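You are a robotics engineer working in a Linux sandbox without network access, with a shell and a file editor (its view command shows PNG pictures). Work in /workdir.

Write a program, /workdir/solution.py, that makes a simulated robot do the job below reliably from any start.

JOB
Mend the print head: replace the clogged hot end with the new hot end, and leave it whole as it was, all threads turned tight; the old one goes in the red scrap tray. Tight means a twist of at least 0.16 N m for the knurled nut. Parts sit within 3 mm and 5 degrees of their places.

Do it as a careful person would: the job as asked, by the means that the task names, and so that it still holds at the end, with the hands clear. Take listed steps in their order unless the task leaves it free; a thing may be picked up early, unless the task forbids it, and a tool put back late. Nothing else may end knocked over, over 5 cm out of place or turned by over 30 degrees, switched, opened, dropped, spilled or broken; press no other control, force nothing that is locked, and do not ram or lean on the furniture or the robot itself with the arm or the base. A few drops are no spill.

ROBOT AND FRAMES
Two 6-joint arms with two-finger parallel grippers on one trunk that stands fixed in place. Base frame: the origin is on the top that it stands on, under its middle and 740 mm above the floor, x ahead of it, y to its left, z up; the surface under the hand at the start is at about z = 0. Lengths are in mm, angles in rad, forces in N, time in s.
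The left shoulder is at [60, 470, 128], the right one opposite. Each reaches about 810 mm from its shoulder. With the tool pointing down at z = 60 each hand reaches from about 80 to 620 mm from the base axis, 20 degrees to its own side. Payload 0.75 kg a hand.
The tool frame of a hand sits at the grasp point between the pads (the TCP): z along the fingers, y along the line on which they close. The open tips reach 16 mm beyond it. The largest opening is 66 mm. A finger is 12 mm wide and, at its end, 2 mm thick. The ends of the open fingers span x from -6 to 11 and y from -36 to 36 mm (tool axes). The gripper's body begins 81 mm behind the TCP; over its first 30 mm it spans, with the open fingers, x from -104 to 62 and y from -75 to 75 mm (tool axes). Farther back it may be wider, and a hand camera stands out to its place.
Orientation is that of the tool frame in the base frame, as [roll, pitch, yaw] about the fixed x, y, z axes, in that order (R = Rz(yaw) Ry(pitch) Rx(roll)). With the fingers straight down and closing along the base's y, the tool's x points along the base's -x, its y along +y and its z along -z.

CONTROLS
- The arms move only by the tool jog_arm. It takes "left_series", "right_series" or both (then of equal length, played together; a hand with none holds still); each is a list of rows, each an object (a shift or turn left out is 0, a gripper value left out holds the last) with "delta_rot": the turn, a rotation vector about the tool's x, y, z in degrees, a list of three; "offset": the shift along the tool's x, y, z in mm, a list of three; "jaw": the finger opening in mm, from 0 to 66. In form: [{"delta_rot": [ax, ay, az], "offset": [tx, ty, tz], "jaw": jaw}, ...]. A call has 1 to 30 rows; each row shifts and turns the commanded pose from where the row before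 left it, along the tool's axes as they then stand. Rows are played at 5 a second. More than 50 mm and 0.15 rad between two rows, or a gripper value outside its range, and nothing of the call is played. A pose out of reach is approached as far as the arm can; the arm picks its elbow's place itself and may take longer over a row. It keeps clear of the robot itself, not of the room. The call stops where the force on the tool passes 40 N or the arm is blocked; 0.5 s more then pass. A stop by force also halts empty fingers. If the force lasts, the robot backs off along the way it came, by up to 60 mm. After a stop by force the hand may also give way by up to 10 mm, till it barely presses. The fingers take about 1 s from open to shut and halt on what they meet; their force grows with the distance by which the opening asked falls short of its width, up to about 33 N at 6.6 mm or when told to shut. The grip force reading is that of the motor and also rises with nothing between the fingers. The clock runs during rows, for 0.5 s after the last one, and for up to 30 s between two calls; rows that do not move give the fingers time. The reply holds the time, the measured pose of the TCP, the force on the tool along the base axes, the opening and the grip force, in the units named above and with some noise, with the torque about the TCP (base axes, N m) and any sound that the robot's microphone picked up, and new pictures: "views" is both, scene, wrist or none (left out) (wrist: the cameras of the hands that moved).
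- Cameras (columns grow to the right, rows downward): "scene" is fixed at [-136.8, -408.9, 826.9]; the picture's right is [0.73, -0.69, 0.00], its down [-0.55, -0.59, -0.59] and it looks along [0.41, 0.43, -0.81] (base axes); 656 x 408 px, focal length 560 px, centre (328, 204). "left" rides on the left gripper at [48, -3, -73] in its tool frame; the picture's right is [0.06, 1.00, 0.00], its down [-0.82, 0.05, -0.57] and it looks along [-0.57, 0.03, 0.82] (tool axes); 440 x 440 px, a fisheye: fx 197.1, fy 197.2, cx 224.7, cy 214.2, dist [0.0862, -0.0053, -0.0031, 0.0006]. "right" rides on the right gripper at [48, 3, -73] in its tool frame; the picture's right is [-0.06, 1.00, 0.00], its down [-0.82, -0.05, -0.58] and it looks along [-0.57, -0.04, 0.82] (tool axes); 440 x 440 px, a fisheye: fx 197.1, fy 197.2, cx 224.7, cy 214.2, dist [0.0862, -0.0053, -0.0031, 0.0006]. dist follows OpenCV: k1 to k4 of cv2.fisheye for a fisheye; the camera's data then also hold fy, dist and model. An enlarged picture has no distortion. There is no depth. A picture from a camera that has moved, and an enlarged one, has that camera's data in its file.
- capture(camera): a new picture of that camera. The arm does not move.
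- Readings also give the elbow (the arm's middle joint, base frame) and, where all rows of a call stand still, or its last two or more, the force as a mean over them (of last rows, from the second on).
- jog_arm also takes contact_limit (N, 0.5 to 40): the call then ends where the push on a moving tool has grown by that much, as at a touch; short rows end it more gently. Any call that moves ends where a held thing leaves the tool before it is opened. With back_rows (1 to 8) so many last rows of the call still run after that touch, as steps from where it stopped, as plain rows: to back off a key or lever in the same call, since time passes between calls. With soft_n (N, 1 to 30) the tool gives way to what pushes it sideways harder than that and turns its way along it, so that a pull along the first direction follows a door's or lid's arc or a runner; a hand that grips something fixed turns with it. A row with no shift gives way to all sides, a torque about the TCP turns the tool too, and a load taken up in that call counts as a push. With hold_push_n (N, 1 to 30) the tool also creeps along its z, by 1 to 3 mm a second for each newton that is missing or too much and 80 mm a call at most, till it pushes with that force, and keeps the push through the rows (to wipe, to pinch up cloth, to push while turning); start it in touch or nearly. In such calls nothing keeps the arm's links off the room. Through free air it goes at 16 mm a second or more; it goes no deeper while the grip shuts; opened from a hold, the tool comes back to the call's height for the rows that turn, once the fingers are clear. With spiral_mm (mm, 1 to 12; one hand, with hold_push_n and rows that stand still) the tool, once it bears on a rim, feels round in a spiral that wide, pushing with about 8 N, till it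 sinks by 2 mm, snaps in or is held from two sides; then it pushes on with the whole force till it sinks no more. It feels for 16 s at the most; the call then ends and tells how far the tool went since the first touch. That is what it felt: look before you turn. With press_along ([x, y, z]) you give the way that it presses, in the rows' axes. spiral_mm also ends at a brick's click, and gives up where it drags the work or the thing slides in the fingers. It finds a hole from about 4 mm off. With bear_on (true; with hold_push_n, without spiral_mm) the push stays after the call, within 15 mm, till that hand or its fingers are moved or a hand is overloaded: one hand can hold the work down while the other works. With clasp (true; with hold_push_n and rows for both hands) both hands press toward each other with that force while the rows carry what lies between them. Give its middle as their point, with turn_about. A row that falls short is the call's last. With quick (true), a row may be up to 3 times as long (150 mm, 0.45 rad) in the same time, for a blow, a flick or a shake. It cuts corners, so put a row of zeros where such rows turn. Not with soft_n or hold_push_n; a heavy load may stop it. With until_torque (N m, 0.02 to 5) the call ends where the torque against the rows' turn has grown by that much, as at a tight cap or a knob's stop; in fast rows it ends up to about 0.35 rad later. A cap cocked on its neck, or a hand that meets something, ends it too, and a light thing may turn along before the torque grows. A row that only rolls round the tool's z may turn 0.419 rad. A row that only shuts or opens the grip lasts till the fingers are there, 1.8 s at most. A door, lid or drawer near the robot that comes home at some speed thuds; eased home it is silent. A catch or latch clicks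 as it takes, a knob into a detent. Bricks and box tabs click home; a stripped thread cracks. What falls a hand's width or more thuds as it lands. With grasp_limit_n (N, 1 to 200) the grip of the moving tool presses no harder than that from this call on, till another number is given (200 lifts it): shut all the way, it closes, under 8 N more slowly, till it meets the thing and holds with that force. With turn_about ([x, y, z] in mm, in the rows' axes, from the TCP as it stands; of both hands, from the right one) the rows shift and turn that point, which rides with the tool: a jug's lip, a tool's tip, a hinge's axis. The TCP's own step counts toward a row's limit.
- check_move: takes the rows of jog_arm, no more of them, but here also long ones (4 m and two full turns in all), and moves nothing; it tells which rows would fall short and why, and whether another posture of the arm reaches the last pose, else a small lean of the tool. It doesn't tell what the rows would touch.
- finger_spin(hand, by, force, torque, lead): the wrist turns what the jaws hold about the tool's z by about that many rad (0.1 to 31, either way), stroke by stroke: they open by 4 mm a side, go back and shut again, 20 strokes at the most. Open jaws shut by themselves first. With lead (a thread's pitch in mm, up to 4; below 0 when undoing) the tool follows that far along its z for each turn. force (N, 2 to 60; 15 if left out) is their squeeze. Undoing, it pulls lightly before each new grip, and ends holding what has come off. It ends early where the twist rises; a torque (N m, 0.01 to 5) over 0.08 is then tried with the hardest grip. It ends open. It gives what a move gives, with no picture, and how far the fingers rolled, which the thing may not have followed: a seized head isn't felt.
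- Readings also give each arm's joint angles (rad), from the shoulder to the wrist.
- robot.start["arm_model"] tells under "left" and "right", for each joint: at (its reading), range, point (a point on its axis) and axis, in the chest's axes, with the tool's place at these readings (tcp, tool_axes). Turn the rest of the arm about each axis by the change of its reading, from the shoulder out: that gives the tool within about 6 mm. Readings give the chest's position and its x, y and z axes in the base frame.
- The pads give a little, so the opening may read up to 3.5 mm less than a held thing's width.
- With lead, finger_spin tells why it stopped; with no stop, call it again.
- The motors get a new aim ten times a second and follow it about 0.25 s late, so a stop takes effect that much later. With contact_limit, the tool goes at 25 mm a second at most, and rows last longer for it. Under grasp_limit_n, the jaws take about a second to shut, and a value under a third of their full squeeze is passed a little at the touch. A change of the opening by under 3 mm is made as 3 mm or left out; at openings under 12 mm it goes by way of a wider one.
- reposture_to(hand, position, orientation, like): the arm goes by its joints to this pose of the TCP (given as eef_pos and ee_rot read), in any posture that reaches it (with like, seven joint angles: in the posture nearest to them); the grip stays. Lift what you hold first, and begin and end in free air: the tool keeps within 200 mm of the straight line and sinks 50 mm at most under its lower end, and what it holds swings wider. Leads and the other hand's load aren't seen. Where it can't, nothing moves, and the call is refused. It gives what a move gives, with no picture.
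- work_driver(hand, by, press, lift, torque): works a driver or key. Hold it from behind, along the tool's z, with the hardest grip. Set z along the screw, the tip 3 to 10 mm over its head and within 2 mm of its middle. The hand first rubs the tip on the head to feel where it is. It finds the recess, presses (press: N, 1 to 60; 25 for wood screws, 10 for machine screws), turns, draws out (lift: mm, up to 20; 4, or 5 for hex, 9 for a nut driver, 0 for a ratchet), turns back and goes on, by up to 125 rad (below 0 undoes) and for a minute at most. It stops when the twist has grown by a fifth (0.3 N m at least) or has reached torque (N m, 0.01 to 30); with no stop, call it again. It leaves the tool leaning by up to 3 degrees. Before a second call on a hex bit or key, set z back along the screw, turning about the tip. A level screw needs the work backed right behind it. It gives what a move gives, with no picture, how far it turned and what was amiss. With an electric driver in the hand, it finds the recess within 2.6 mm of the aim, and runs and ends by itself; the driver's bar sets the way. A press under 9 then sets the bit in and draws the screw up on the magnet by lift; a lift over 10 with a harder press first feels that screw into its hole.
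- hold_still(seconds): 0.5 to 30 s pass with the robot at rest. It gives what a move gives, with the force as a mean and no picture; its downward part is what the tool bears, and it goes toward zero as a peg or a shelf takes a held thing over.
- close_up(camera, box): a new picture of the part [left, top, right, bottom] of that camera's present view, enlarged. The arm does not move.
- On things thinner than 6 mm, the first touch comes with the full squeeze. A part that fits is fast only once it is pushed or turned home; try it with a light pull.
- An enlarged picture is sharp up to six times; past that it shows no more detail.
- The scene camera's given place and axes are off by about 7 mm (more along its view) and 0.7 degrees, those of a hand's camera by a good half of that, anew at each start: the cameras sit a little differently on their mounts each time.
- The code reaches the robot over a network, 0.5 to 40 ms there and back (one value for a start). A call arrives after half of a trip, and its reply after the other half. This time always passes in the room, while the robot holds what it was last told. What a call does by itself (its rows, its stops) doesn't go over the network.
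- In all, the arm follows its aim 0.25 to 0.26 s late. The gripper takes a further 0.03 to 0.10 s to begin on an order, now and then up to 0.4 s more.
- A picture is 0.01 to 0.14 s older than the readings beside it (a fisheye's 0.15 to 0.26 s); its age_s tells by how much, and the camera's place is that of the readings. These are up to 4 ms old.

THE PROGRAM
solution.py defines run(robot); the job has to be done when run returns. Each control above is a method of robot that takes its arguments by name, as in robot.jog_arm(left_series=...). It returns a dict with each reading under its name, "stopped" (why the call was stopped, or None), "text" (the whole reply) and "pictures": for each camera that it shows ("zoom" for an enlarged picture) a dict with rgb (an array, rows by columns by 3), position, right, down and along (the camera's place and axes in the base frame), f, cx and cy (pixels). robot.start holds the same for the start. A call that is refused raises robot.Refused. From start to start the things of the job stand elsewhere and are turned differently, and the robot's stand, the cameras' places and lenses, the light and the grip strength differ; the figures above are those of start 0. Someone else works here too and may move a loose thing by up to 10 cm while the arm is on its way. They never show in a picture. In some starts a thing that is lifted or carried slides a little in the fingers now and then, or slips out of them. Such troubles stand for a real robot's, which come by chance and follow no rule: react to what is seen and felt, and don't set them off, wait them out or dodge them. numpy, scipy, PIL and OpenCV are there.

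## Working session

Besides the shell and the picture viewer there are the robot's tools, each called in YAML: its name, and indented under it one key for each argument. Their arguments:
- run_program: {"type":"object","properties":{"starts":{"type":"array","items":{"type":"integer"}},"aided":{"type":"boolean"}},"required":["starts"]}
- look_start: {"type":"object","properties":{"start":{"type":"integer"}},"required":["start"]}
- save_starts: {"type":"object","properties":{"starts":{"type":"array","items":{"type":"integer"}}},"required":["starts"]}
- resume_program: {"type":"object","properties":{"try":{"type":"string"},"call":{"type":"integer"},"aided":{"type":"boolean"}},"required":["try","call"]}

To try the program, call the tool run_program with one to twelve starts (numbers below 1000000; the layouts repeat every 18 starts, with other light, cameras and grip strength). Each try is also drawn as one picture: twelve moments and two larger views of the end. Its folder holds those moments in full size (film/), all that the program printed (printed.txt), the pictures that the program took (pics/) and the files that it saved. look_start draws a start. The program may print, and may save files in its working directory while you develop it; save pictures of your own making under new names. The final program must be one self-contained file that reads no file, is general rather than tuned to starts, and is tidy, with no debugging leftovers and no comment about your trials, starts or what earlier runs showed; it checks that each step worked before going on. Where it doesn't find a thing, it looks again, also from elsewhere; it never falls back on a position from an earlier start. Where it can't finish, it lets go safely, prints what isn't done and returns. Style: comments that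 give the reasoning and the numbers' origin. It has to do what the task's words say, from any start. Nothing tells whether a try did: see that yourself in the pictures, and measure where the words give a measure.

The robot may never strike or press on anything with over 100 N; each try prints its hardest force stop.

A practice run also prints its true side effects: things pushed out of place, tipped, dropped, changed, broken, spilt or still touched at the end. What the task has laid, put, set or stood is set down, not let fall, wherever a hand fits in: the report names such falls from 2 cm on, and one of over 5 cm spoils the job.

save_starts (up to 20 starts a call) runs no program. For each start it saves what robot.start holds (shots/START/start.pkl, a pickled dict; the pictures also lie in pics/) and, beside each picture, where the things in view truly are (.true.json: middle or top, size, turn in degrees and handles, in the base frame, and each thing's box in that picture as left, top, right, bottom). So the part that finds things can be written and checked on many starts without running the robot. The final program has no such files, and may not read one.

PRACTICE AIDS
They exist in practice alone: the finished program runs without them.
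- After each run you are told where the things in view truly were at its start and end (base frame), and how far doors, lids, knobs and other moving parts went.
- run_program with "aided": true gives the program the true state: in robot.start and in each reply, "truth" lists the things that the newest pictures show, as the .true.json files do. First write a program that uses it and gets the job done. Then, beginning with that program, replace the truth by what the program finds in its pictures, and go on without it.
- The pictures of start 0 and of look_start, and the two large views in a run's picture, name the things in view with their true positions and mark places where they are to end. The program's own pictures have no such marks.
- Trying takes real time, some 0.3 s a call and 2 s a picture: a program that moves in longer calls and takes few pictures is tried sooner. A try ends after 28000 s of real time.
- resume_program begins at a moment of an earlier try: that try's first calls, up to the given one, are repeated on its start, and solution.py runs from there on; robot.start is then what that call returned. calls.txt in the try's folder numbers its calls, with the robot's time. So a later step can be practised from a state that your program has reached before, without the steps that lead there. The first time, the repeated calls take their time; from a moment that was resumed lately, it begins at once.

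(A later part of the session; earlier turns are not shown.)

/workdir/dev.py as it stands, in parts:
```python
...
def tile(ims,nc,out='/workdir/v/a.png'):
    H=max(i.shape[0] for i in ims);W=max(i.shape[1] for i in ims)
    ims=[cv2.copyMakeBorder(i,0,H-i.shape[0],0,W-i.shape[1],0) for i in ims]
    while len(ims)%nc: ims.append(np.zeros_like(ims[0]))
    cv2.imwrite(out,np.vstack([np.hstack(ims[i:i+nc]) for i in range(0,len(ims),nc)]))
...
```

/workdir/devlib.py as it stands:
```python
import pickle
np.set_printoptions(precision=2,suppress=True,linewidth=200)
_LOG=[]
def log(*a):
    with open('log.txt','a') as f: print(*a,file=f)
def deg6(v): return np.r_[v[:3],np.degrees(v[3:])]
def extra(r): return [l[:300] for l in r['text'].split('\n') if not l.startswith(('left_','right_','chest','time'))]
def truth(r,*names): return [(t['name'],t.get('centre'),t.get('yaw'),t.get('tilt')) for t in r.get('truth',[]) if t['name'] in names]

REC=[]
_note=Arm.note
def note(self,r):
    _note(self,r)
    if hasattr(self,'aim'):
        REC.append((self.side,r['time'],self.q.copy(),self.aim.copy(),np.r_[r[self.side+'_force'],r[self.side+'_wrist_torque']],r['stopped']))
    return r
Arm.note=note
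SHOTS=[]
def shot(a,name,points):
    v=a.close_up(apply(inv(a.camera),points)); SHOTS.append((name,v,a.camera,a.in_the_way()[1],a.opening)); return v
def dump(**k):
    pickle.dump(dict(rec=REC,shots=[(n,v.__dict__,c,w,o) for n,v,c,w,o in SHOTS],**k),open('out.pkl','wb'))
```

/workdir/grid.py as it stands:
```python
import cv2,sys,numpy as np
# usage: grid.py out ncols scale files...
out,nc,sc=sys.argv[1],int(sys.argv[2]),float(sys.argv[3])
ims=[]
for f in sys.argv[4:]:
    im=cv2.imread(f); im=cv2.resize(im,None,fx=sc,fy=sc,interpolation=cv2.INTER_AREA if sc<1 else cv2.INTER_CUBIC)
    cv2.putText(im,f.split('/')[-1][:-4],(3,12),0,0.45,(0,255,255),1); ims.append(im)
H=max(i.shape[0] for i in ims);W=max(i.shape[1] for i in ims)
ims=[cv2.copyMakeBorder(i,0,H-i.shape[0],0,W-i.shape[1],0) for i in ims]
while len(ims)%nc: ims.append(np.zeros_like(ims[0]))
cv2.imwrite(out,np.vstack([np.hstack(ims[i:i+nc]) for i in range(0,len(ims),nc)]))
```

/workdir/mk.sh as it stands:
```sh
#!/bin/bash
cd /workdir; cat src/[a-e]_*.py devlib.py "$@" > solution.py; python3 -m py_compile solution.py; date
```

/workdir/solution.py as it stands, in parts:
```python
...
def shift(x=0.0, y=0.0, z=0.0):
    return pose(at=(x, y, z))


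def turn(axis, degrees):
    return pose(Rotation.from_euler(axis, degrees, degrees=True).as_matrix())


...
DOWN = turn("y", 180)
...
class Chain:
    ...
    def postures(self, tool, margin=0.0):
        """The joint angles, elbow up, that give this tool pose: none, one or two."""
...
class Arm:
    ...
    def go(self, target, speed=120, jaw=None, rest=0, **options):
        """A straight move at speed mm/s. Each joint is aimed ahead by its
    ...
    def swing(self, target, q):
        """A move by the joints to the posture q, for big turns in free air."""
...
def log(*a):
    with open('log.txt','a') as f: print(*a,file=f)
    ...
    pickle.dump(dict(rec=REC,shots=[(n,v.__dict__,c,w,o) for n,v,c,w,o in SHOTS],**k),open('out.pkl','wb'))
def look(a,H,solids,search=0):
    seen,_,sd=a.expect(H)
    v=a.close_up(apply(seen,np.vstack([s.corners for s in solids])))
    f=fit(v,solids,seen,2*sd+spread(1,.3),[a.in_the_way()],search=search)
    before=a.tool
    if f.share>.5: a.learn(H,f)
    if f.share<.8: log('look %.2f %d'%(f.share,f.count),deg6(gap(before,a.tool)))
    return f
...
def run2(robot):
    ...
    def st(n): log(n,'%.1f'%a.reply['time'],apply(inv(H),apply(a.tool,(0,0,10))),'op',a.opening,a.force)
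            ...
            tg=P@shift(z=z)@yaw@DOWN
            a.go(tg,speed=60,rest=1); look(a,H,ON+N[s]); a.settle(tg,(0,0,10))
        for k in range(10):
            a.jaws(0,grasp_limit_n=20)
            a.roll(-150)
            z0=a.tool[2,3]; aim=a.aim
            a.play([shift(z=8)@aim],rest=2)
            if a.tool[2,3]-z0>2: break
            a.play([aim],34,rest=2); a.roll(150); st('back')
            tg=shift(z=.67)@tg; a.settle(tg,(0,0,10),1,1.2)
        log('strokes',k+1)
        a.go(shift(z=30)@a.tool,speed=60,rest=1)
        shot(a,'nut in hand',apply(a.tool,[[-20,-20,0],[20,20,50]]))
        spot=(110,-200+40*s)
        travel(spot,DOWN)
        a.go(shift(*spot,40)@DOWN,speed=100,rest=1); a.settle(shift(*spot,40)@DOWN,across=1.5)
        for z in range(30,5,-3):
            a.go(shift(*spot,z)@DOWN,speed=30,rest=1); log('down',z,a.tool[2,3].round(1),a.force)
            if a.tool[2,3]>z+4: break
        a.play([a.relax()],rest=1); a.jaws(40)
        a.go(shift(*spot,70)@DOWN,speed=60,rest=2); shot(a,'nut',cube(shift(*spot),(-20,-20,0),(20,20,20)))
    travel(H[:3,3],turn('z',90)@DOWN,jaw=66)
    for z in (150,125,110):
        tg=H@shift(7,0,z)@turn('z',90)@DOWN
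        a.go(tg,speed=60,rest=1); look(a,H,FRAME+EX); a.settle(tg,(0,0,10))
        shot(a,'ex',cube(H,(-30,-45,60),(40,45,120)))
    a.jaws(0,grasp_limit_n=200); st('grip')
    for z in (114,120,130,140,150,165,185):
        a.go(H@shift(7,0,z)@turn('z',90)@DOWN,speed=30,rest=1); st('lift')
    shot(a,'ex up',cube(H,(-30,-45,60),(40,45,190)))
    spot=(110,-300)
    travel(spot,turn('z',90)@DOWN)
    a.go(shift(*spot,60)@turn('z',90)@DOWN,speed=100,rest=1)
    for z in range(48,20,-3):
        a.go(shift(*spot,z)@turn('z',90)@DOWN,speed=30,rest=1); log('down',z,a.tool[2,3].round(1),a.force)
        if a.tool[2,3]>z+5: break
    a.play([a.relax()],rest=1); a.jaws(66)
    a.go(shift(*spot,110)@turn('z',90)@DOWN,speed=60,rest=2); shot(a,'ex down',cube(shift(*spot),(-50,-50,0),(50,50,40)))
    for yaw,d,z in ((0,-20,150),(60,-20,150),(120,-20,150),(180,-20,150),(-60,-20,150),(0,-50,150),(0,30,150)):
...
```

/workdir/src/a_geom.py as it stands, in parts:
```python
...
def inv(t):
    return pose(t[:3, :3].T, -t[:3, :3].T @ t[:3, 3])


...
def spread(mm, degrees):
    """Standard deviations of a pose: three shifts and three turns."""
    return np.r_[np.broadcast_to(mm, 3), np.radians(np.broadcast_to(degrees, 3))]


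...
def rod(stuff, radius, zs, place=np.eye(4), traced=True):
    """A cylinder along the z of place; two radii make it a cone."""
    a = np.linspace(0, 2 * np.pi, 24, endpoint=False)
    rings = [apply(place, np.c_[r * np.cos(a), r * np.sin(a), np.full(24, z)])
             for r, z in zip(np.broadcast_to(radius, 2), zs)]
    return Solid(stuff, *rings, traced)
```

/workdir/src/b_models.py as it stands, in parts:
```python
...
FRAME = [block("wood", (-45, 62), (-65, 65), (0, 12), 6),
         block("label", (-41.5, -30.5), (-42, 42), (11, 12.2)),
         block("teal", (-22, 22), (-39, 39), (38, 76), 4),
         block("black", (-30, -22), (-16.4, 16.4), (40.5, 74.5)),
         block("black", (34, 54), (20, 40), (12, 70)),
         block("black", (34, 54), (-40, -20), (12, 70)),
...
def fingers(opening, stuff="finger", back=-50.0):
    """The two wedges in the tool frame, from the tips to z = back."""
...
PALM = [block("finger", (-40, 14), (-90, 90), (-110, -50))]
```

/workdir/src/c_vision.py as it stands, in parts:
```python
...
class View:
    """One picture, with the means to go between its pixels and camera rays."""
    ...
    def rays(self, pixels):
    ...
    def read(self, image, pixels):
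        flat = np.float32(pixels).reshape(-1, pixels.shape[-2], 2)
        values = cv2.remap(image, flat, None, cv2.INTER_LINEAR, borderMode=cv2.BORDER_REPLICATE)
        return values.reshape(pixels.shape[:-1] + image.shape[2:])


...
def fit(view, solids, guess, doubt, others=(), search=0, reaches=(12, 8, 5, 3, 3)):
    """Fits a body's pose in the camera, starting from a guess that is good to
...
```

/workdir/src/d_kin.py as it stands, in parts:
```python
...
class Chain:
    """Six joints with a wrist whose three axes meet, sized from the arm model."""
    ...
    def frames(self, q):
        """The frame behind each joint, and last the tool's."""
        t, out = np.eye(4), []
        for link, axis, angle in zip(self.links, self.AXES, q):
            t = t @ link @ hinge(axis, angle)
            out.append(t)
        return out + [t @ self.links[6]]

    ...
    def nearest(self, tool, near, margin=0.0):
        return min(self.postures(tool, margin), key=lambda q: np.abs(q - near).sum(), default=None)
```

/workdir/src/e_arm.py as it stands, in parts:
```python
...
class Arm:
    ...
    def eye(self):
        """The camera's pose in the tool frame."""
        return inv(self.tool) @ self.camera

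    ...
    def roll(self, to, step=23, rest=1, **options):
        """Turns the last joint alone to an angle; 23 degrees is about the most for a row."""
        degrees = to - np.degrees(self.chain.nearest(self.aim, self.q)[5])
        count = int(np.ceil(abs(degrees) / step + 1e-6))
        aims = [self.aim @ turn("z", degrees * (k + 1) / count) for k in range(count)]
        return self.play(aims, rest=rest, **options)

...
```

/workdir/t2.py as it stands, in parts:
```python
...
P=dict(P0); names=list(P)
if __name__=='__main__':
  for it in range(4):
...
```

run_program:
  starts: [2]
  aided: true

```text
start 2: the program crashed; ended at 123 s after 85 calls; force stops 0; side effects: hd nut is still touched; picture: runs/011_start2/film.png
truly, at the start (base frame, mm): new hot end middle [117.0, 96.0, 12.0], turned -8.0 degrees; extruder middle [248.0, -40.0, 94.0], turned -90.0 degrees; knurled nut middle [241.0, -12.0, 116.0], turned -90.0 degrees; knurled nut middle [241.0, -68.0, 116.0], turned -90.0 degrees; scrap top [256.0, -215.0, 4.0], turned -87.0 degrees; red scrap tray middle [256.0, -215.0, 16.0], turned -87.0 degrees; spacer middle [303.0, 218.0, 6.0], turned -99.0 degrees; planet gear middle [234.0, 221.0, 11.0], turned -72.0 degrees; spacer middle [372.0, 217.0, 6.0], turned -101.0 degrees; print head leaflet middle [501.0, -161.0, 133.0], turned -102.0 degrees; crank middle [438.0, 209.0, 16.0], turned -82.0 degrees; planet gear middle [302.0, 286.0, 11.0], turned -77.0 degrees; planet gear middle [239.0, 287.0, 11.0], turned -115.0 degrees; spacer middle [371.0, 284.0, 6.0], turned -92.0 degrees; thumb nut middle [437.0, 280.0, 8.0], turned -90.0 degrees; brass bush middle [303.0, 350.0, 11.0], turned -109.0 degrees
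truly, at the end (base frame, mm): new hot end middle [117.0, 96.0, 12.0], turned -8.0 degrees; extruder middle [248.0, -40.0, 94.0], turned -90.0 degrees; knurled nut middle [241.0, -12.0, 116.0], turned -90.0 degrees; knurled nut middle [112.0, -235.0, 177.0], turned -55.0 degrees; scrap top [256.0, -215.0, 4.0], turned -87.0 degrees; red scrap tray middle [256.0, -215.0, 16.0], turned -87.0 degrees; brass bush middle [237.0, 350.0, 11.0], turned -109.0 degrees; large bearing middle [235.0, 415.0, 4.0], turned -97.0 degrees; brass bush middle [304.0, 411.0, 11.0], turned -76.0 degrees; brass bush middle [303.0, 350.0, 11.0], turned -109.0 degrees; sun gear middle [365.0, 415.0, 24.0], turned -72.0 degrees; planet gear middle [239.0, 287.0, 11.0], turned -115.0 degrees; planet gear middle [302.0, 286.0, 11.0], turned -77.0 degrees; thumb nut middle [366.0, 350.0, 8.0], turned -90.0 degrees; gearbox base middle [299.0, 540.0, 32.0], turned -90.0 degrees; spacer middle [371.0, 284.0, 6.0], turned -92.0 degrees
Traceback (most recent call last):
  File "solution.py", line 718, in run
    try: run2(robot)
         ~~~~^^^^^^^
  File "solution.py", line 758, in run2
    travel(spot,DOWN)
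    ~~~~~~^^^^^^^^^^^
  File "solution.py", line 738, in travel
    a.go(tg,speed=150,**k)
    ~~~~^^^^^^^^^^^^^^^^^^
  File "solution.py", line 628, in go
    raise Bumped(reply["stopped"])
<run_path>.Bumped: stopped in row 8 (right hand): the arm was blocked (upper arm on something outside); the commanded pose is now the measured one
```

```bash
cd /workdir; d=$(ls -d runs/* | tail -1); echo $d; cut -c1-120 $d/log.txt
```

```text
runs/011_start2
cal True [ 50.38   3.46 -77.61]
back 30.9 [  1.77 -24.9  119.87] op 33.6 [0.1 0.4 1.2]
back 43.0 [  3.21 -27.21 121.11] op 33.8 [0.4 3.3 0.8]
back 55.3 [ -1.45 -25.65 121.18] op 33.6 [ 0.8  2.7 -2.1]
back 67.6 [ -0.19 -26.55 121.22] op 33.6 [ 1.5  2.7 -0.8]
back 82.0 [ -1.94 -29.18 121.4 ] op 33.6 [ 0.3 -0.4 -2. ]
back 95.3 [  1.01 -27.04 123.08] op 33.6 [2.6 4.9 0.2]
back 107.8 [  0.41 -29.1  120.07] op 33.6 [ 0.3 -2.4  0.1]
strokes 8
```

View /workdir/runs/011_start2/film.png

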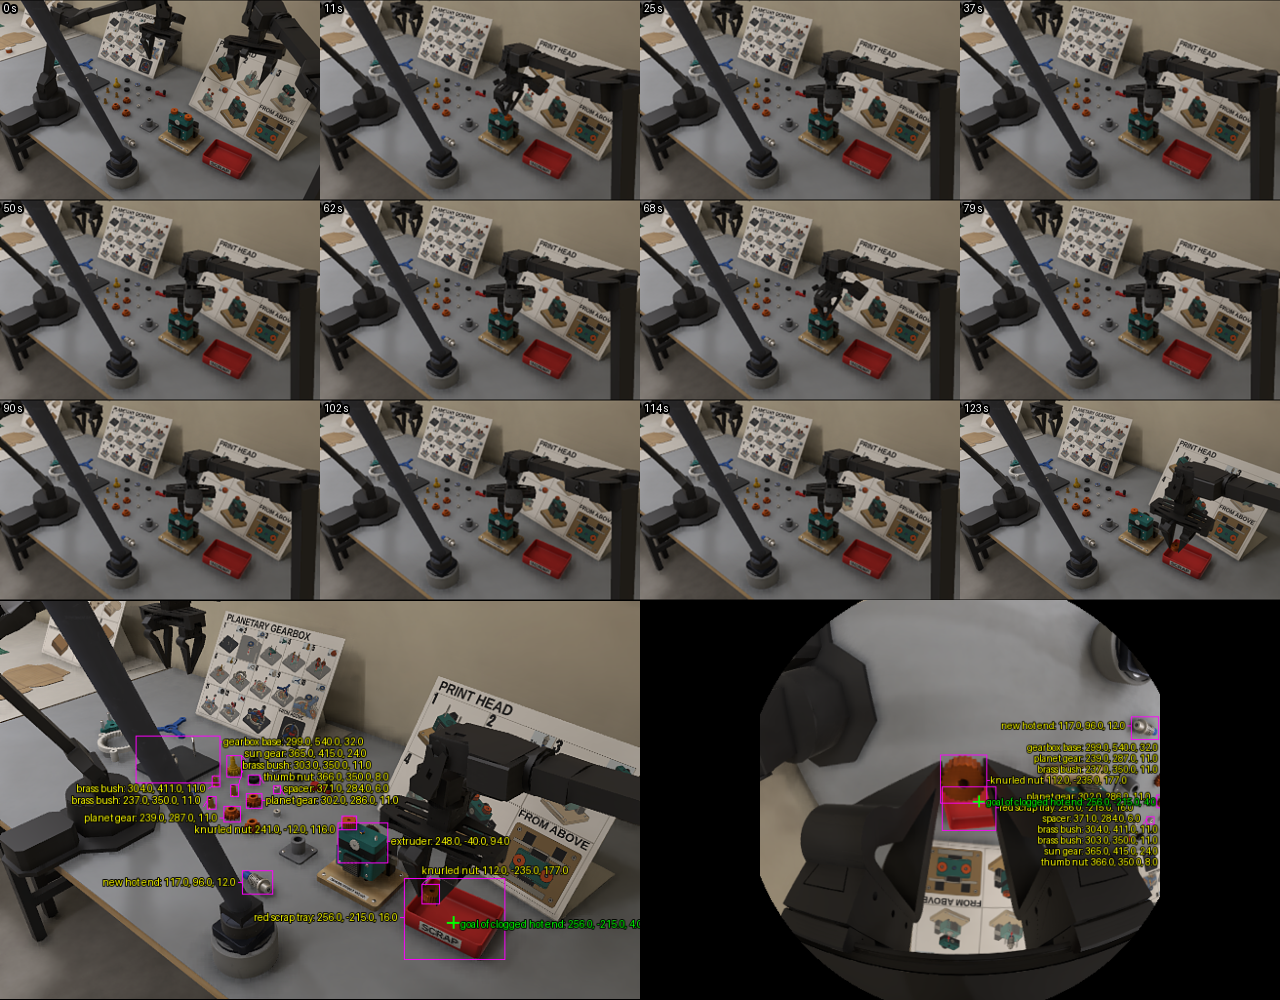

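```bash
cd /workdir; python3 - <<'E'
exec(open('dev.py').read())
d=pickle.load(open('runs/011_start2/out.pkl','rb'))
s=pickle.load(open('shots/2/start.pkl','rb'))
c=Chain(s,'right')
for r in d['rec'][-3:]:
    print(r[1],r[2],c.nearest(r[3],r[2]),r[4],[f[:3,3].round() for f in c.frames(r[2])][1:])
print(c.lean,c.limits)
E
ls runs/011_start2/film
```

```text
117.8 [ 1.16  0.28  1.32  0.01  1.51 -2.6 ] [ 1.16  0.27  1.32  0.02  1.51 -2.6 ] [ 1.9   0.7  -4.    0.09  0.01  0.07] [array([  60., -470.,  128.]), array([ 117., -341.,  399.]), array([ 117., -341.,  399.]), array([237., -66., 388.]), array([237., -66., 388.]), array([236., -60., 189.])]
120.8 [1.16 0.28 1.32 0.01 1.51 1.43] [1.16 0.27 1.32 0.02 1.51 1.43] [ 3.1   4.2  -1.   -0.03  0.03  0.12] [array([  60., -470.,  128.]), array([ 116., -341.,  400.]), array([ 116., -341.,  400.]), array([235., -66., 391.]), array([235., -66., 391.]), array([235., -59., 191.])]
123.3 [ 1.38 -0.38  2.09 -0.    1.41  1.43] [ 1.39 -0.42  2.11  0.01  1.42  1.43] [-0.9  -4.1  -3.3  -0.09 -0.03 -0.03] [array([  60., -470.,  128.]), array([  49., -526.,  428.]), array([  49., -526.,  428.]), array([ 105., -234.,  387.]), array([ 105., -234.,  387.]), array([ 106., -230.,  187.])]
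0.19608481817953394 [[-3.05  3.05]
 [-1.82  1.22]
 [ 0.03  3.11]
 [-3.05  3.05]
 [-1.83  2.2 ]
 [-3.05  3.05]]
00_0s.png
01_11s.png
02_25s.png
03_37s.png
04_50s.png
05_62s.png
06_68s.png
07_79s.png
08_90s.png
09_102s.png
10_114s.png
11_123s.png
```

```bash
cd /workdir; cat > exp.py <<'E'
def run(robot):
    a=Arm(robot,'right'); l=Arm(robot,'left')
    a.go(shift(330,-300,270)@DOWN,speed=200)
    t=shift(200,60,330)@turn('z',0)@turn('x',-60)@turn('z',90)@DOWN
    qs=l.chain.postures(t); log(qs)
    l.swing(t,min(qs,key=lambda q:abs(q[3])))
    robot.capture(camera='left')
    t=shift(200,-100,330)@turn('x',60)@turn('z',-90)@DOWN
    l.swing(shift(250,400,300)@DOWN,l.chain.nearest(shift(250,400,300)@DOWN,np.zeros(6)))
    qs=a.chain.postures(t); log(qs)
    a.swing(t,min(qs,key=lambda q:abs(q[3])))
    robot.capture(camera='right')
E
cp runs/011_start2/solution.py /tmp/s011.py; ./mk.sh exp.py
```

```text
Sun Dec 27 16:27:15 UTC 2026
```

run_program:
  starts: [2]
  aided: true

```text
start 2: the program ran to its end; ended at 7 s after 6 calls; force stops 0; side effects: none; picture: runs/012_start2/film.png
truly, at the start (base frame, mm): new hot end middle [117.0, 96.0, 12.0], turned -8.0 degrees; extruder middle [248.0, -40.0, 94.0], turned -90.0 degrees; knurled nut middle [241.0, -12.0, 116.0], turned -90.0 degrees; knurled nut middle [241.0, -68.0, 116.0], turned -90.0 degrees; scrap top [256.0, -215.0, 4.0], turned -87.0 degrees; red scrap tray middle [256.0, -215.0, 16.0], turned -87.0 degrees; spacer middle [303.0, 218.0, 6.0], turned -99.0 degrees; planet gear middle [234.0, 221.0, 11.0], turned -72.0 degrees; spacer middle [372.0, 217.0, 6.0], turned -101.0 degrees; print head leaflet middle [501.0, -161.0, 133.0], turned -102.0 degrees; crank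 middle [438.0, 209.0, 16.0], turned -82.0 degrees; planet gear middle [302.0, 286.0, 11.0], turned -77.0 degrees; planet gear middle [239.0, 287.0, 11.0], turned -115.0 degrees; spacer middle [371.0, 284.0, 6.0], turned -92.0 degrees; thumb nut middle [437.0, 280.0, 8.0], turned -90.0 degrees; brass bush middle [303.0, 350.0, 11.0], turned -109.0 degrees
truly, at the end (base frame, mm): new hot end middle [117.0, 96.0, 12.0], turned -8.0 degrees; extruder middle [248.0, -40.0, 94.0], turned -90.0 degrees; knurled nut middle [241.0, -12.0, 116.0], turned -90.0 degrees; knurled nut middle [241.0, -68.0, 116.0], turned -90.0 degrees; scrap top [256.0, -215.0, 4.0], turned -87.0 degrees; brass bush middle [237.0, 350.0, 11.0], turned -109.0 degrees; brass bush middle [304.0, 411.0, 11.0], turned -76.0 degrees; large bearing middle [235.0, 415.0, 4.0], turned -97.0 degrees; brass bush middle [303.0, 350.0, 11.0], turned -109.0 degrees; sun gear middle [365.0, 415.0, 24.0], turned -72.0 degrees; planet gear middle [239.0, 287.0, 11.0], turned -115.0 degrees; planet gear middle [302.0, 286.0, 11.0], turned -77.0 degrees; thumb nut middle [366.0, 350.0, 8.0], turned -90.0 degrees; gearbox base middle [299.0, 540.0, 32.0], turned -90.0 degrees; spacer middle [371.0, 284.0, 6.0], turned -92.0 degrees; planet gear middle [234.0, 221.0, 11.0], turned -72.0 degrees
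```

```bash
cd /workdir; d=$(ls -d runs/* | tail -1); echo $d; ls $d/pics; python3 grid.py v/a.png 2 1.5 $d/pics/00[1-9]_*.png
```

```text
runs/012_start2
000_left.json
000_left.png
000_right.json
000_right.png
000_scene.json
000_scene.png
003_left.json
003_left.png
007_right.json
007_right.png
```

View /workdir/v/a.png

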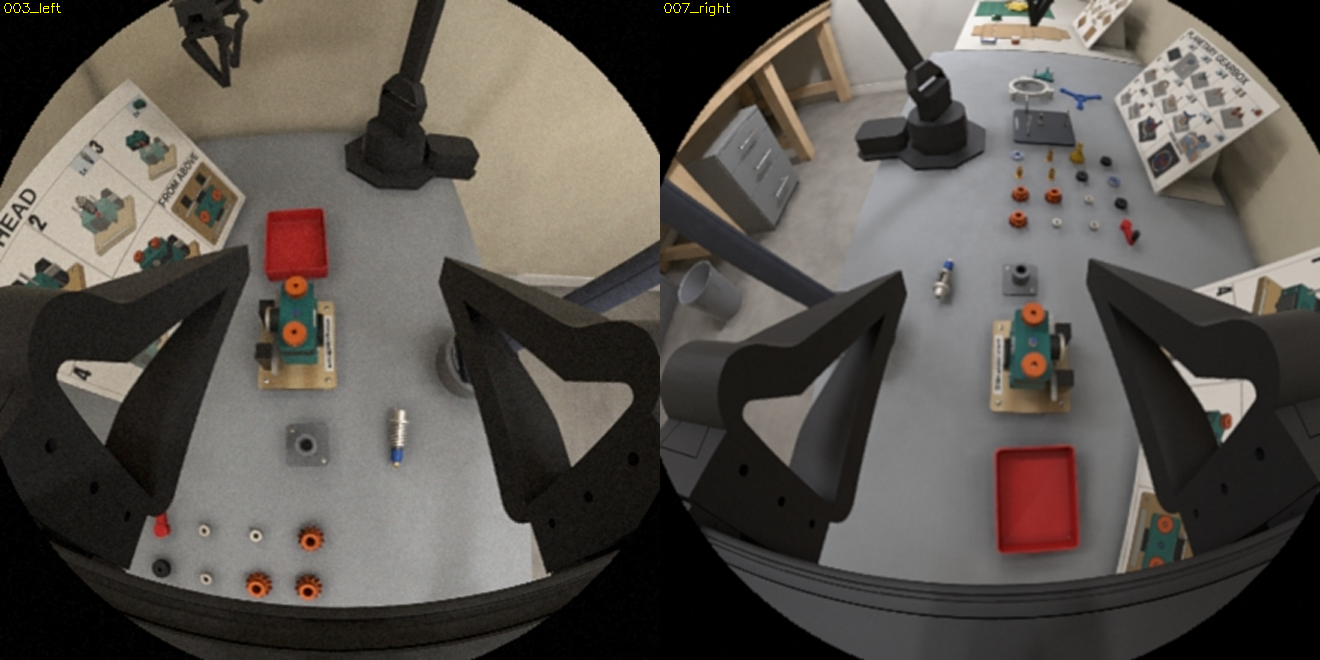

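```bash
cd /workdir
python3 - <<'E'
s=open('/tmp/s011.py').read()
s=s[s.index('def look(a,H'):]
s=s.replace("spot=(110,-200+40*s)","spot=(130,-90+30*s)").replace("spot=(110,-300)","spot=(110,-185)").replace("a.roll(150); st('back')","a.roll(150)")
open('exp.py','w').write(s)
E
./mk.sh exp.py
```

```text
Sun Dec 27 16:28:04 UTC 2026
```

run_program:
  starts: [2]
  aided: true

```text
start 2: the program ran to its end; ended at 351 s after 290 calls; force stops 0; side effects: none; picture: runs/013_start2/film.png
truly, at the start (base frame, mm): new hot end middle [117.0, 96.0, 12.0], turned -8.0 degrees; extruder middle [248.0, -40.0, 94.0], turned -90.0 degrees; knurled nut middle [241.0, -12.0, 116.0], turned -90.0 degrees; knurled nut middle [241.0, -68.0, 116.0], turned -90.0 degrees; scrap top [256.0, -215.0, 4.0], turned -87.0 degrees; red scrap tray middle [256.0, -215.0, 16.0], turned -87.0 degrees; spacer middle [303.0, 218.0, 6.0], turned -99.0 degrees; planet gear middle [234.0, 221.0, 11.0], turned -72.0 degrees; spacer middle [372.0, 217.0, 6.0], turned -101.0 degrees; print head leaflet middle [501.0, -161.0, 133.0], turned -102.0 degrees; crank middle [438.0, 209.0, 16.0], turned -82.0 degrees; planet gear middle [302.0, 286.0, 11.0], turned -77.0 degrees; planet gear middle [239.0, 287.0, 11.0], turned -115.0 degrees; spacer middle [371.0, 284.0, 6.0], turned -92.0 degrees; thumb nut middle [437.0, 280.0, 8.0], turned -90.0 degrees; brass bush middle [303.0, 350.0, 11.0], turned -109.0 degrees
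truly, at the end (base frame, mm): new hot end middle [117.0, 96.0, 12.0], turned -8.0 degrees; extruder middle [111.0, -181.0, 18.0], turned -90.0 degrees; knurled nut middle [130.0, -57.0, 8.0], turned -58.0 degrees; knurled nut middle [131.0, -118.0, 8.0], turned -59.0 degrees; clogged hot end middle [241.0, -40.0, 55.0], turned -90.0 degrees; scrap top [256.0, -215.0, 4.0], turned -87.0 degrees; red scrap tray middle [256.0, -215.0, 16.0], turned -87.0 degrees; print head leaflet middle [501.0, -161.0, 133.0], turned -102.0 degrees; spacer middle [303.0, 218.0, 6.0], turned -99.0 degrees; brass bush middle [237.0, 350.0, 11.0], turned -109.0 degrees; planet gear middle [234.0, 221.0, 11.0], turned -72.0 degrees; large bearing middle [235.0, 415.0, 4.0], turned -97.0 degrees; brass bush middle [304.0, 411.0, 11.0], turned -76.0 degrees; brass bush middle [303.0, 350.0, 11.0], turned -109.0 degrees; spacer middle [372.0, 217.0, 6.0], turned -101.0 degrees; sun gear middle [365.0, 415.0, 24.0], turned -72.0 degrees
```

```bash
cd /workdir; d=$(ls -d runs/* | tail -1); echo $d; cut -c1-120 $d/log.txt
```

```text
runs/013_start2
cal True [ 50.42   3.43 -77.59]
strokes 8
down 30 30.6 [-0.6  0.7  3.2]
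down 27 27.0 [-0.1  0.6  3.4]
down 24 23.8 [0.5 0.8 2.9]
down 21 20.9 [0.9 0.5 2.9]
down 18 17.9 [0.  0.9 7. ]
down 15 17.8 [ 0.4  1.6 12.6]
down 12 17.1 [-0.2 -2.3 16.9]
strokes 8
down 30 29.5 [0.5 1.6 2.9]
down 27 26.2 [0.3 1.1 3.1]
down 24 22.3 [0.6 1.4 2.1]
down 21 20.8 [0.6 0.9 2.5]
down 18 19.7 [0.6 1.7 9.1]
down 15 19.4 [ 0.3 -2.4 13.4]
grip 303.8 [  6.72  -0.63 100.62] op 55.2 [-0.7 -2.1 -0.4]
lift 304.7 [  7.09   0.32 105.73] op 55.2 [-2.2 -5.6 -3.8]
lift 305.7 [  7.25  -0.05 107.34] op 55.2 [-0.6 -3.4 -4.5]
lift 307.0 [  7.21   0.26 114.92] op 55.2 [ 0.4  0.3 -5.8]
lift 308.3 [  7.12   0.39 126.39] op 55.2 [ 0.6 -0.1 -6. ]
lift 309.6 [  6.78  -0.29 138.26] op 55.2 [ 0.3  0.2 -6.6]
lift 310.9 [  5.84  -0.02 156.43] op 55.2 [-0.2  0.1 -4.4]
lift 312.4 [  6.    -0.17 174.39] op 55.2 [-2.4 -7.1 -5.1]
down 48 49.0 [1.2 0.7 1.8]
down 45 45.0 [1.  0.5 2.5]
down 42 41.1 [0.8 0.7 2.1]
down 39 39.2 [1.4 0.8 1.1]
down 36 35.2 [0.3 0.4 2.7]
down 33 34.1 [ 1.  -2.2 10.7]
down 30 33.8 [ 1.7 -2.8 21.1]
down 27 33.9 [ 0.3 -5.6 31.2]
look 0.76 293 [-0.19 -0.14 -0.1  -0.07 -0.08  0.  ]
```

```bash
cd /workdir; cat > show.py <<'E'
exec(open('dev.py').read())
def load(run):
    d=pickle.load(open(run+'/out.pkl','rb')); out=[]
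    for n,vd,c,w,o in d['shots']:
        v=View.__new__(View); v.__dict__=vd; out.append((n,v,c,w,o))
    d['shots']=out; return d
if __name__=='__main__':
    d=load(sys.argv[1]); sc=float(sys.argv[3]); idx=[int(x) for x in sys.argv[4:]] or range(len(d['shots']))
    ims=[]
    for i in idx:
        n,v,*_=d['shots'][i]; im=cv2.resize(v.rgb[...,::-1],None,fx=sc,fy=sc,interpolation=cv2.INTER_CUBIC).copy(); cv2.putText(im,'%d %s'%(i,n),(3,14),0,.5,(0,255,255)); ims.append(im)
    tile(ims,int(sys.argv[2]))
E
python3 show.py runs/013_start2 4 0.8
```

```text
(no output)
```

View /workdir/v/a.png

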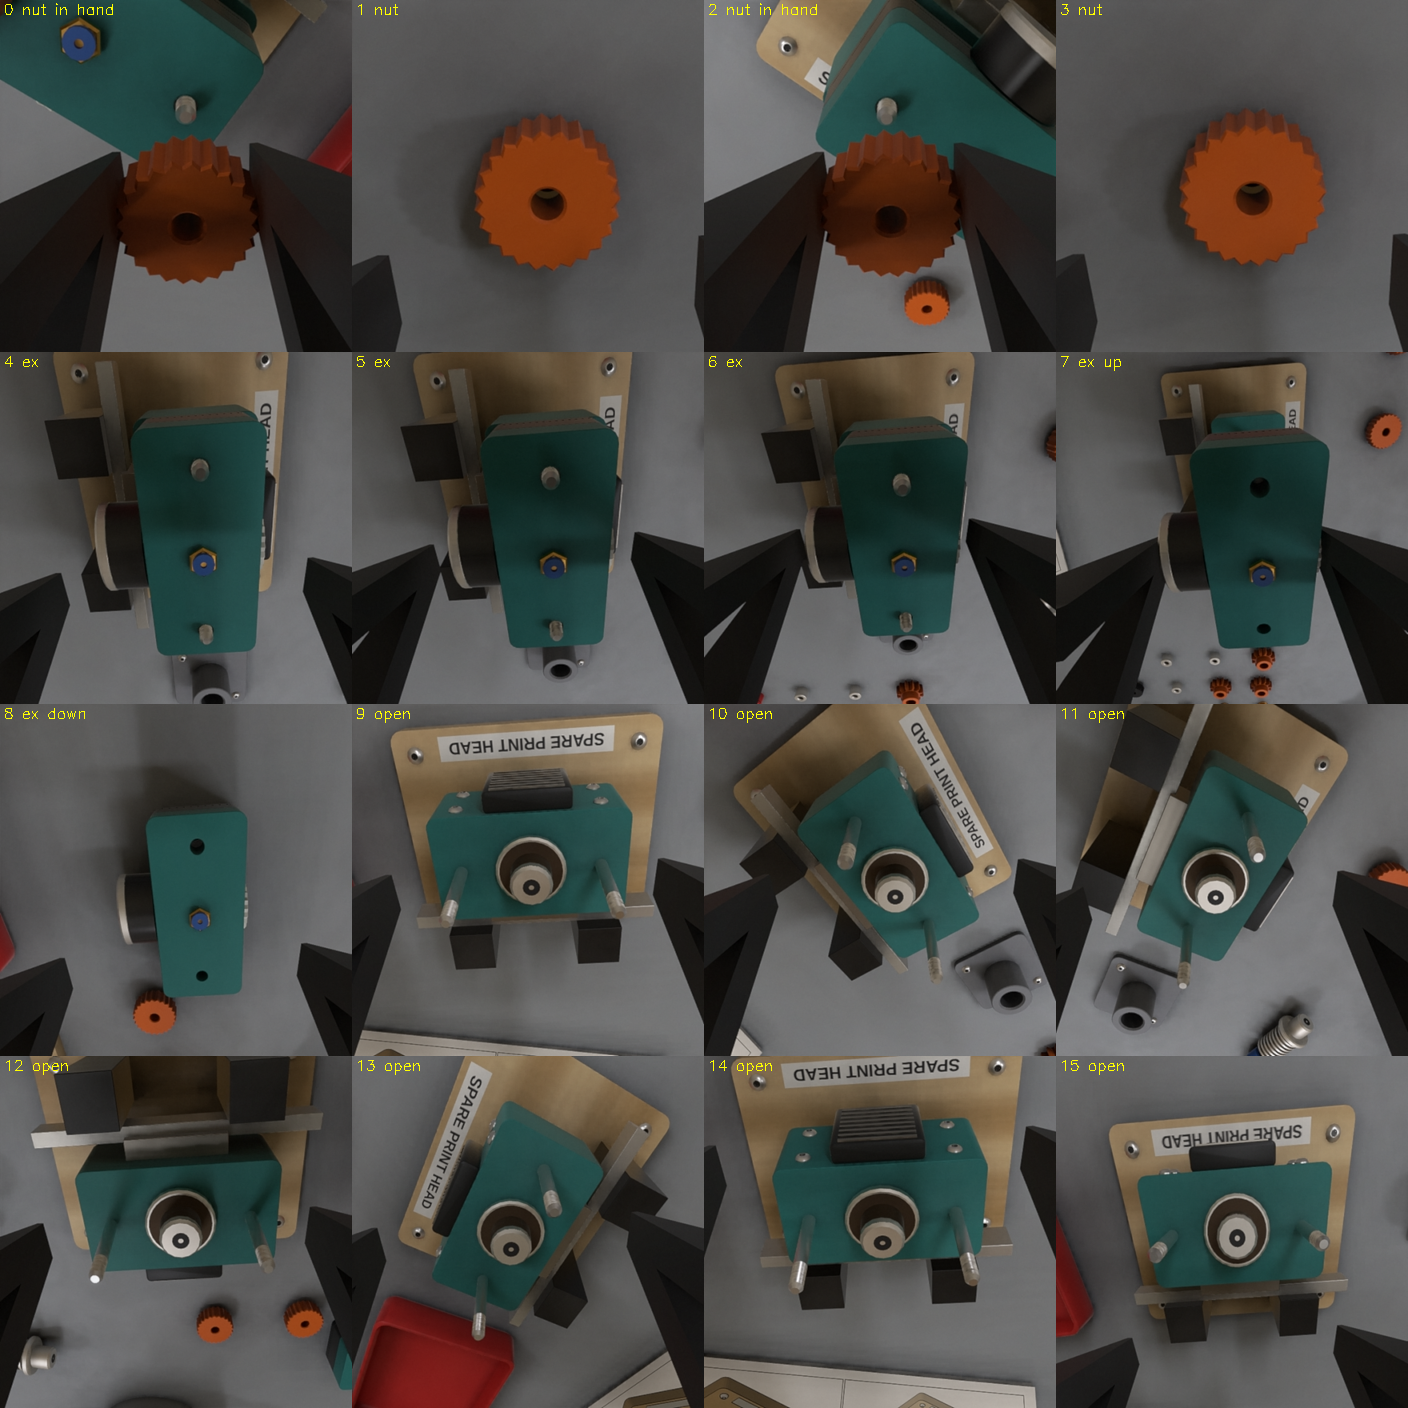

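```bash
cd /workdir; cat paramfit.py; python3 show.py runs/013_start2 3 1.2 9 11 12; python3 - <<'E'
import pickle
d=pickle.load(open('/workdir/runs/004_start1/out.pkl','rb')); print(type(d), d.keys() if isinstance(d,dict) else len(d))
E
ls runs/004_start1/pics
```

```text
def paramfit(model,P0,V,iters=4,fixed=(),sd0=3,reach=(6,6,3,3,3,3,3,3),minshare=0.3):
    """V: dicts v, place, guess, doubt, others, arg, search ; model(P,arg)->solids"""
    P=dict(P0); names=list(P)
    for it in range(iters):
        H=np.eye(len(names))/sd0**2; b=np.array([(P[n]-P0[n]) for n in names])/sd0**2
        for e in V:
            v=e['v']; S=model(P,e['arg']); dS=[model({**P,n:P[n]+0.01},e['arg']) for n in names]
            f=fit(v,S,e['guess'],e['doubt'],e['others'],search=e['search']); pl=e['place']=f.place; e['fit']=f
            if f.share<minshare: continue
            o=Outline(v,S,pl,e['others']); tg,like=o.match(v,pl,reach[it])
            E=[(si,a,bb) for si,s in enumerate(S) if s.traced for a,bb in s.outline(inv(pl)[:3,3])]
            A=np.array([S[si].corners[a] for si,a,bb in E]);B=np.array([S[si].corners[bb] for si,a,bb in E])
            t=np.einsum('nek,ek->ne',o.points[:,None]-A,B-A)/np.sum((B-A)**2,1); t=np.clip(t,0,1)
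            dd=np.linalg.norm(o.points[:,None]-A-t[...,None]*(B-A),axis=2); j=dd.argmin(1); t=t[np.arange(len(j)),j][:,None]
            def pts(SS):
                A=np.array([SS[si].corners[a] for si,a,bb in E]);B=np.array([SS[si].corners[bb] for si,a,bb in E]); return A[j]*(1-t)+B[j]*t
            miss=lambda X,p:np.sum((v.pixels(apply(p,X))-tg)*o.normals,1)
            e0=miss(o.points,pl); w=o.weight*like*(like>.25)/(1+(e0/(reach[it]/3.5))**2)
            Jp=np.stack([(miss(pts(d),pl)-e0)/0.01 for d in dS],1); Jc=np.stack([(miss(o.points,pl@twist(1e-4*x))-e0)/1e-4 for x in np.eye(6)],1)
            Hcc=Jc.T@(w[:,None]*Jc)+np.diag(e['doubt']**-2.); Hpc=Jp.T@(w[:,None]*Jc); K=Hpc@np.linalg.inv(Hcc)
            H+=Jp.T@(w[:,None]*Jp)-K@Hpc.T; b+=Jp.T@(w*e0)-K@(Jc.T@(w*e0)+untwist(inv(e['guess'])@pl)/e['doubt']**2)
        for n in fixed:
            i=names.index(n); H[i,i]+=1e4; b[i]+=1e4*(P[n]-P0[n])
        for n,x in zip(names,-np.linalg.solve(H,b)): P[n]+=x
    sd=np.sqrt(np.diag(np.linalg.inv(H)))
    print(' '.join('%s=%.2f(%.2f)'%(n,P[n],s) for n,s in zip(names,sd)))
    return P
<class 'tuple'> 2
000_left.json
000_left.png
000_right.json
000_right.png
000_scene.json
000_scene.png
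002_zoom.json
002_zoom.png
003_zoom.json
003_zoom.png
005_zoom.json
005_zoom.png
008_zoom.json
008_zoom.png
010_zoom.json
010_zoom.png
```

View /workdir/v/a.png

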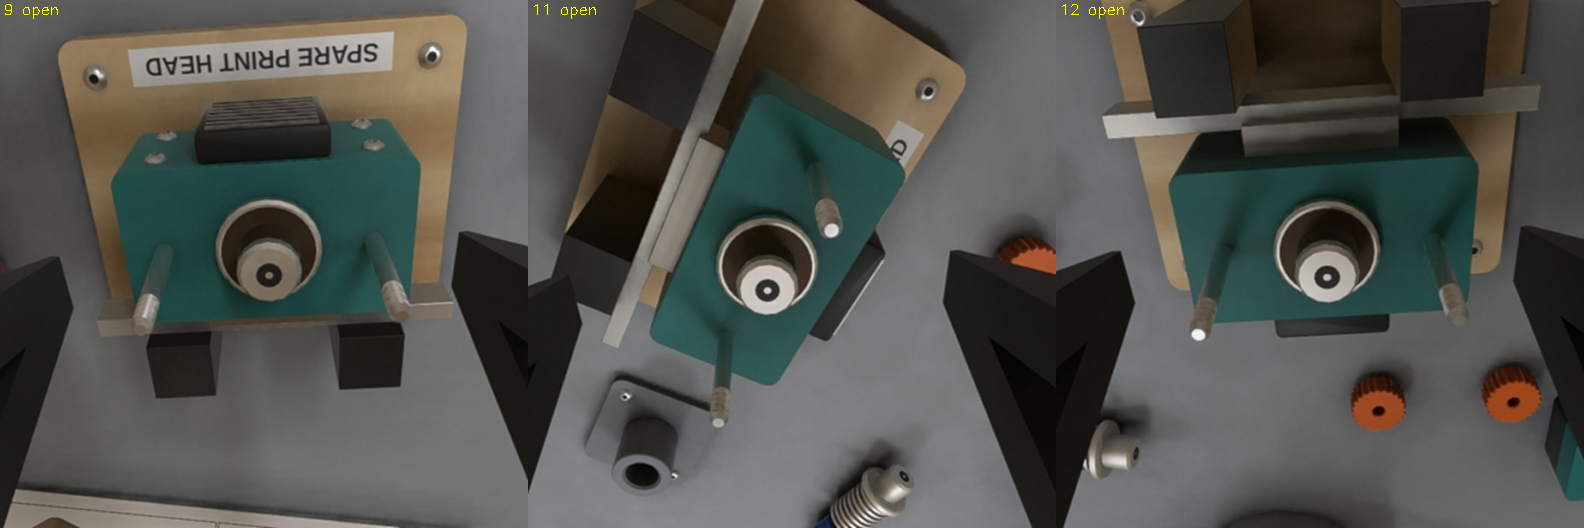

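```bash
cd /workdir; cat > t9.py <<'E'
from show import *
d=load('runs/013_start2'); H=d['H']
def cam(i):
    n,v,c,w,o=d['shots'][i]; f=fit(v,FRAME,inv(c)@H,spread(1,.5),[(fingers(o)+PALM,w)]); return v,inv(f.place)
C={i:cam(i) for i in (9,11,12)}
def tri(obs):
    A=np.zeros((3,3));b=np.zeros(3)
    for i,(u,w) in obs.items():
        v,c=C[i]; r=c[:3,:3]@v.rays((np.array([u,w])+.5)/1.2-.5); P=np.eye(3)-np.outer(r,r); A+=P;b+=P@c[:3,3]
    return np.linalg.solve(A,b)
def onz(i,u,w,z):
    v,c=C[i]; r=c[:3,:3]@v.rays((np.array([u,w])+.5)/1.2-.5); return c[:3,3]+r*(z-c[2,3])/r[2]
print(tri({9:(268,275),11:(239,290),12:(271,277)}))
print(tri({9:(143,327),11:(303,230),12:(402,318)}),tri({9:(400,314),11:(190,423),12:(142,334)}))
print(onz(9,236,275,93),onz(9,301,275,93),onz(9,216,250,78.5),onz(9,321,250,78.5),onz(9,268,199,76),onz(9,268,207,79))
print(onz(9,135,320,111),onz(9,155,320,111))
E
python3 t9.py; python3 grid.py v/a.png 3 1.0 runs/004_start{1,14,11}/pics/00{2,3}_zoom.png
```

```text
Traceback (most recent call last):
  File "/workdir/t9.py", line 2, in <module>
    d=load('runs/013_start2'); H=d['H']
                                 ~^^^^^
KeyError: 'H'
```

View /workdir/v/a.png

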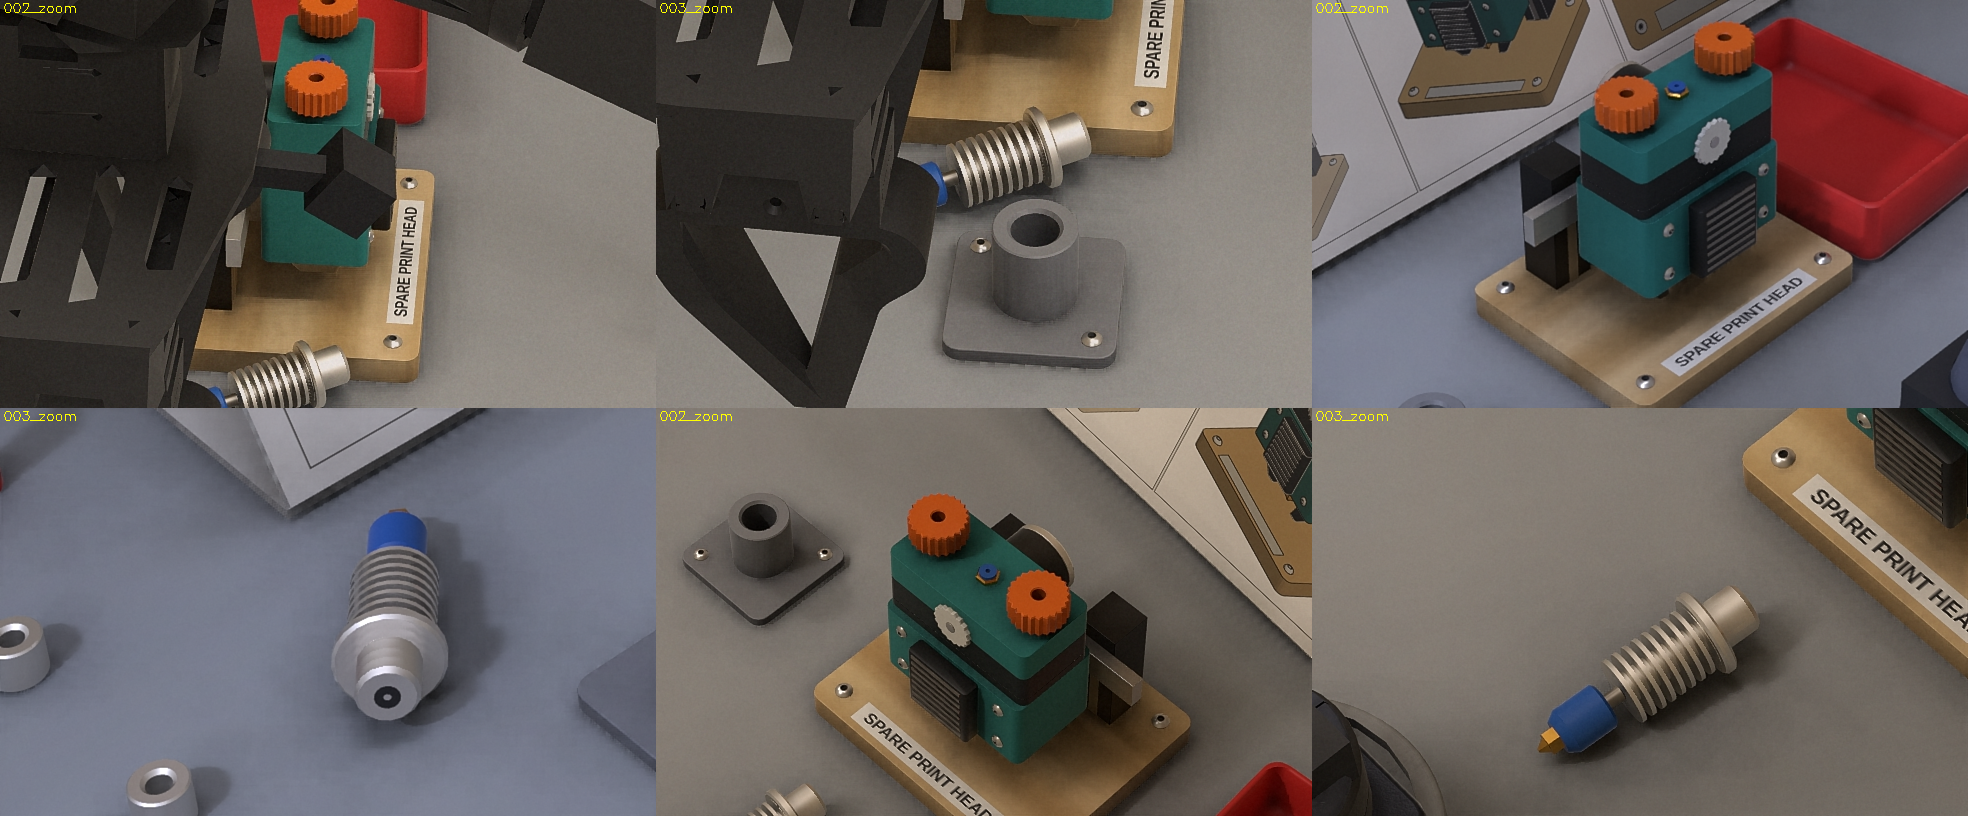

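```bash
cd /workdir; sed -i "s/H=d\['H'\]/H=shift(241,-40,0)/" t9.py; python3 t9.py; cat > t10.py <<'E'
from show import *
exec(open('paramfit.py').read())
def loadpic(p):
    j=json.load(open(p+'.json')); j['rgb']=cv2.imread(p+'.png')[...,::-1]; return View(j)
def model(P,arg=None):
    return [rod('brass',(1,3.5),(-59,P['n1'])),rod('brass',P['rn'],(P['n1'],P['s0'])),rod('blue',(P['rs0'],P['rs']),(P['s0'],P['s1'])),rod('blue',P['rs'],(P['s1'],P['s2'])),
      rod('metal',2.2,(P['s2'],P['f0']),traced=False),rod('metal',P['rf'],(P['f0'],0)),rod('metal',14,(0,P['fl'])),rod('metal',P['rk'],(P['fl'],17))]
P0=dict(n1=-55.5,rn=3.6,s0=-52.5,rs0=5,rs=8,s1=-50,s2=-36,f0=-30,rf=11,fl=3,rk=8)
V=[]
for st,k in ((1,'003'),(14,'003'),(11,'003')):
    v=loadpic('runs/004_start%d/pics/%s_zoom'%(st,k))
    tr=[t for t in json.load(open(glob.glob('shots/%d/pics/*scene.true.json'%st)[0])) ] if 0 else None
    fs=glob.glob('shots/%d/**/*.true.json'%st,recursive=True)
    for f in fs:
        j=json.load(open(f)); j=j if isinstance(j,list) else j.get('things',j)
        h=[t for t in j if t['name']=='new hot end']
        if h: break
    print(st,h[0])
E
python3 t10.py
```

```text
[-0.02 -0.11 93.49]
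[ -0.13 -27.78 115.39] [ -0.24  28.   116.06]
[-0.27 -8.   93.  ] [ 0.69  7.93 93.  ] [ -0.75 -13.79  78.5 ] [ 0.92 13.97 78.5 ] [-12.85   0.68  76.  ] [-11.84   0.6   79.  ]
[  0.6  -30.05 111.  ] [  0.86 -25.59 111.  ]
1 {'name': 'new hot end', 'centre': [260.0, 49.0, 12.0], 'size': [28.0, 28.0, 76.0], 'yaw': 128.0, 'tilt': 84, 'foot_top_z': [-11.0, 34.0], 'box': [301, 291, 337, 310]}
14 {'name': 'new hot end', 'centre': [263.0, 144.0, 12.0], 'size': [28.0, 28.0, 76.0], 'yaw': -126.0, 'tilt': 84, 'foot_top_z': [-6.0, 30.0], 'box': [191, 324, 211, 359]}
11 {'name': 'new hot end', 'centre': [123.0, -15.0, 12.0], 'size': [28.0, 28.0, 76.0], 'yaw': 82.0, 'tilt': 84, 'foot_top_z': [-6.0, 30.0], 'box': [253, 279, 289, 307]}
```

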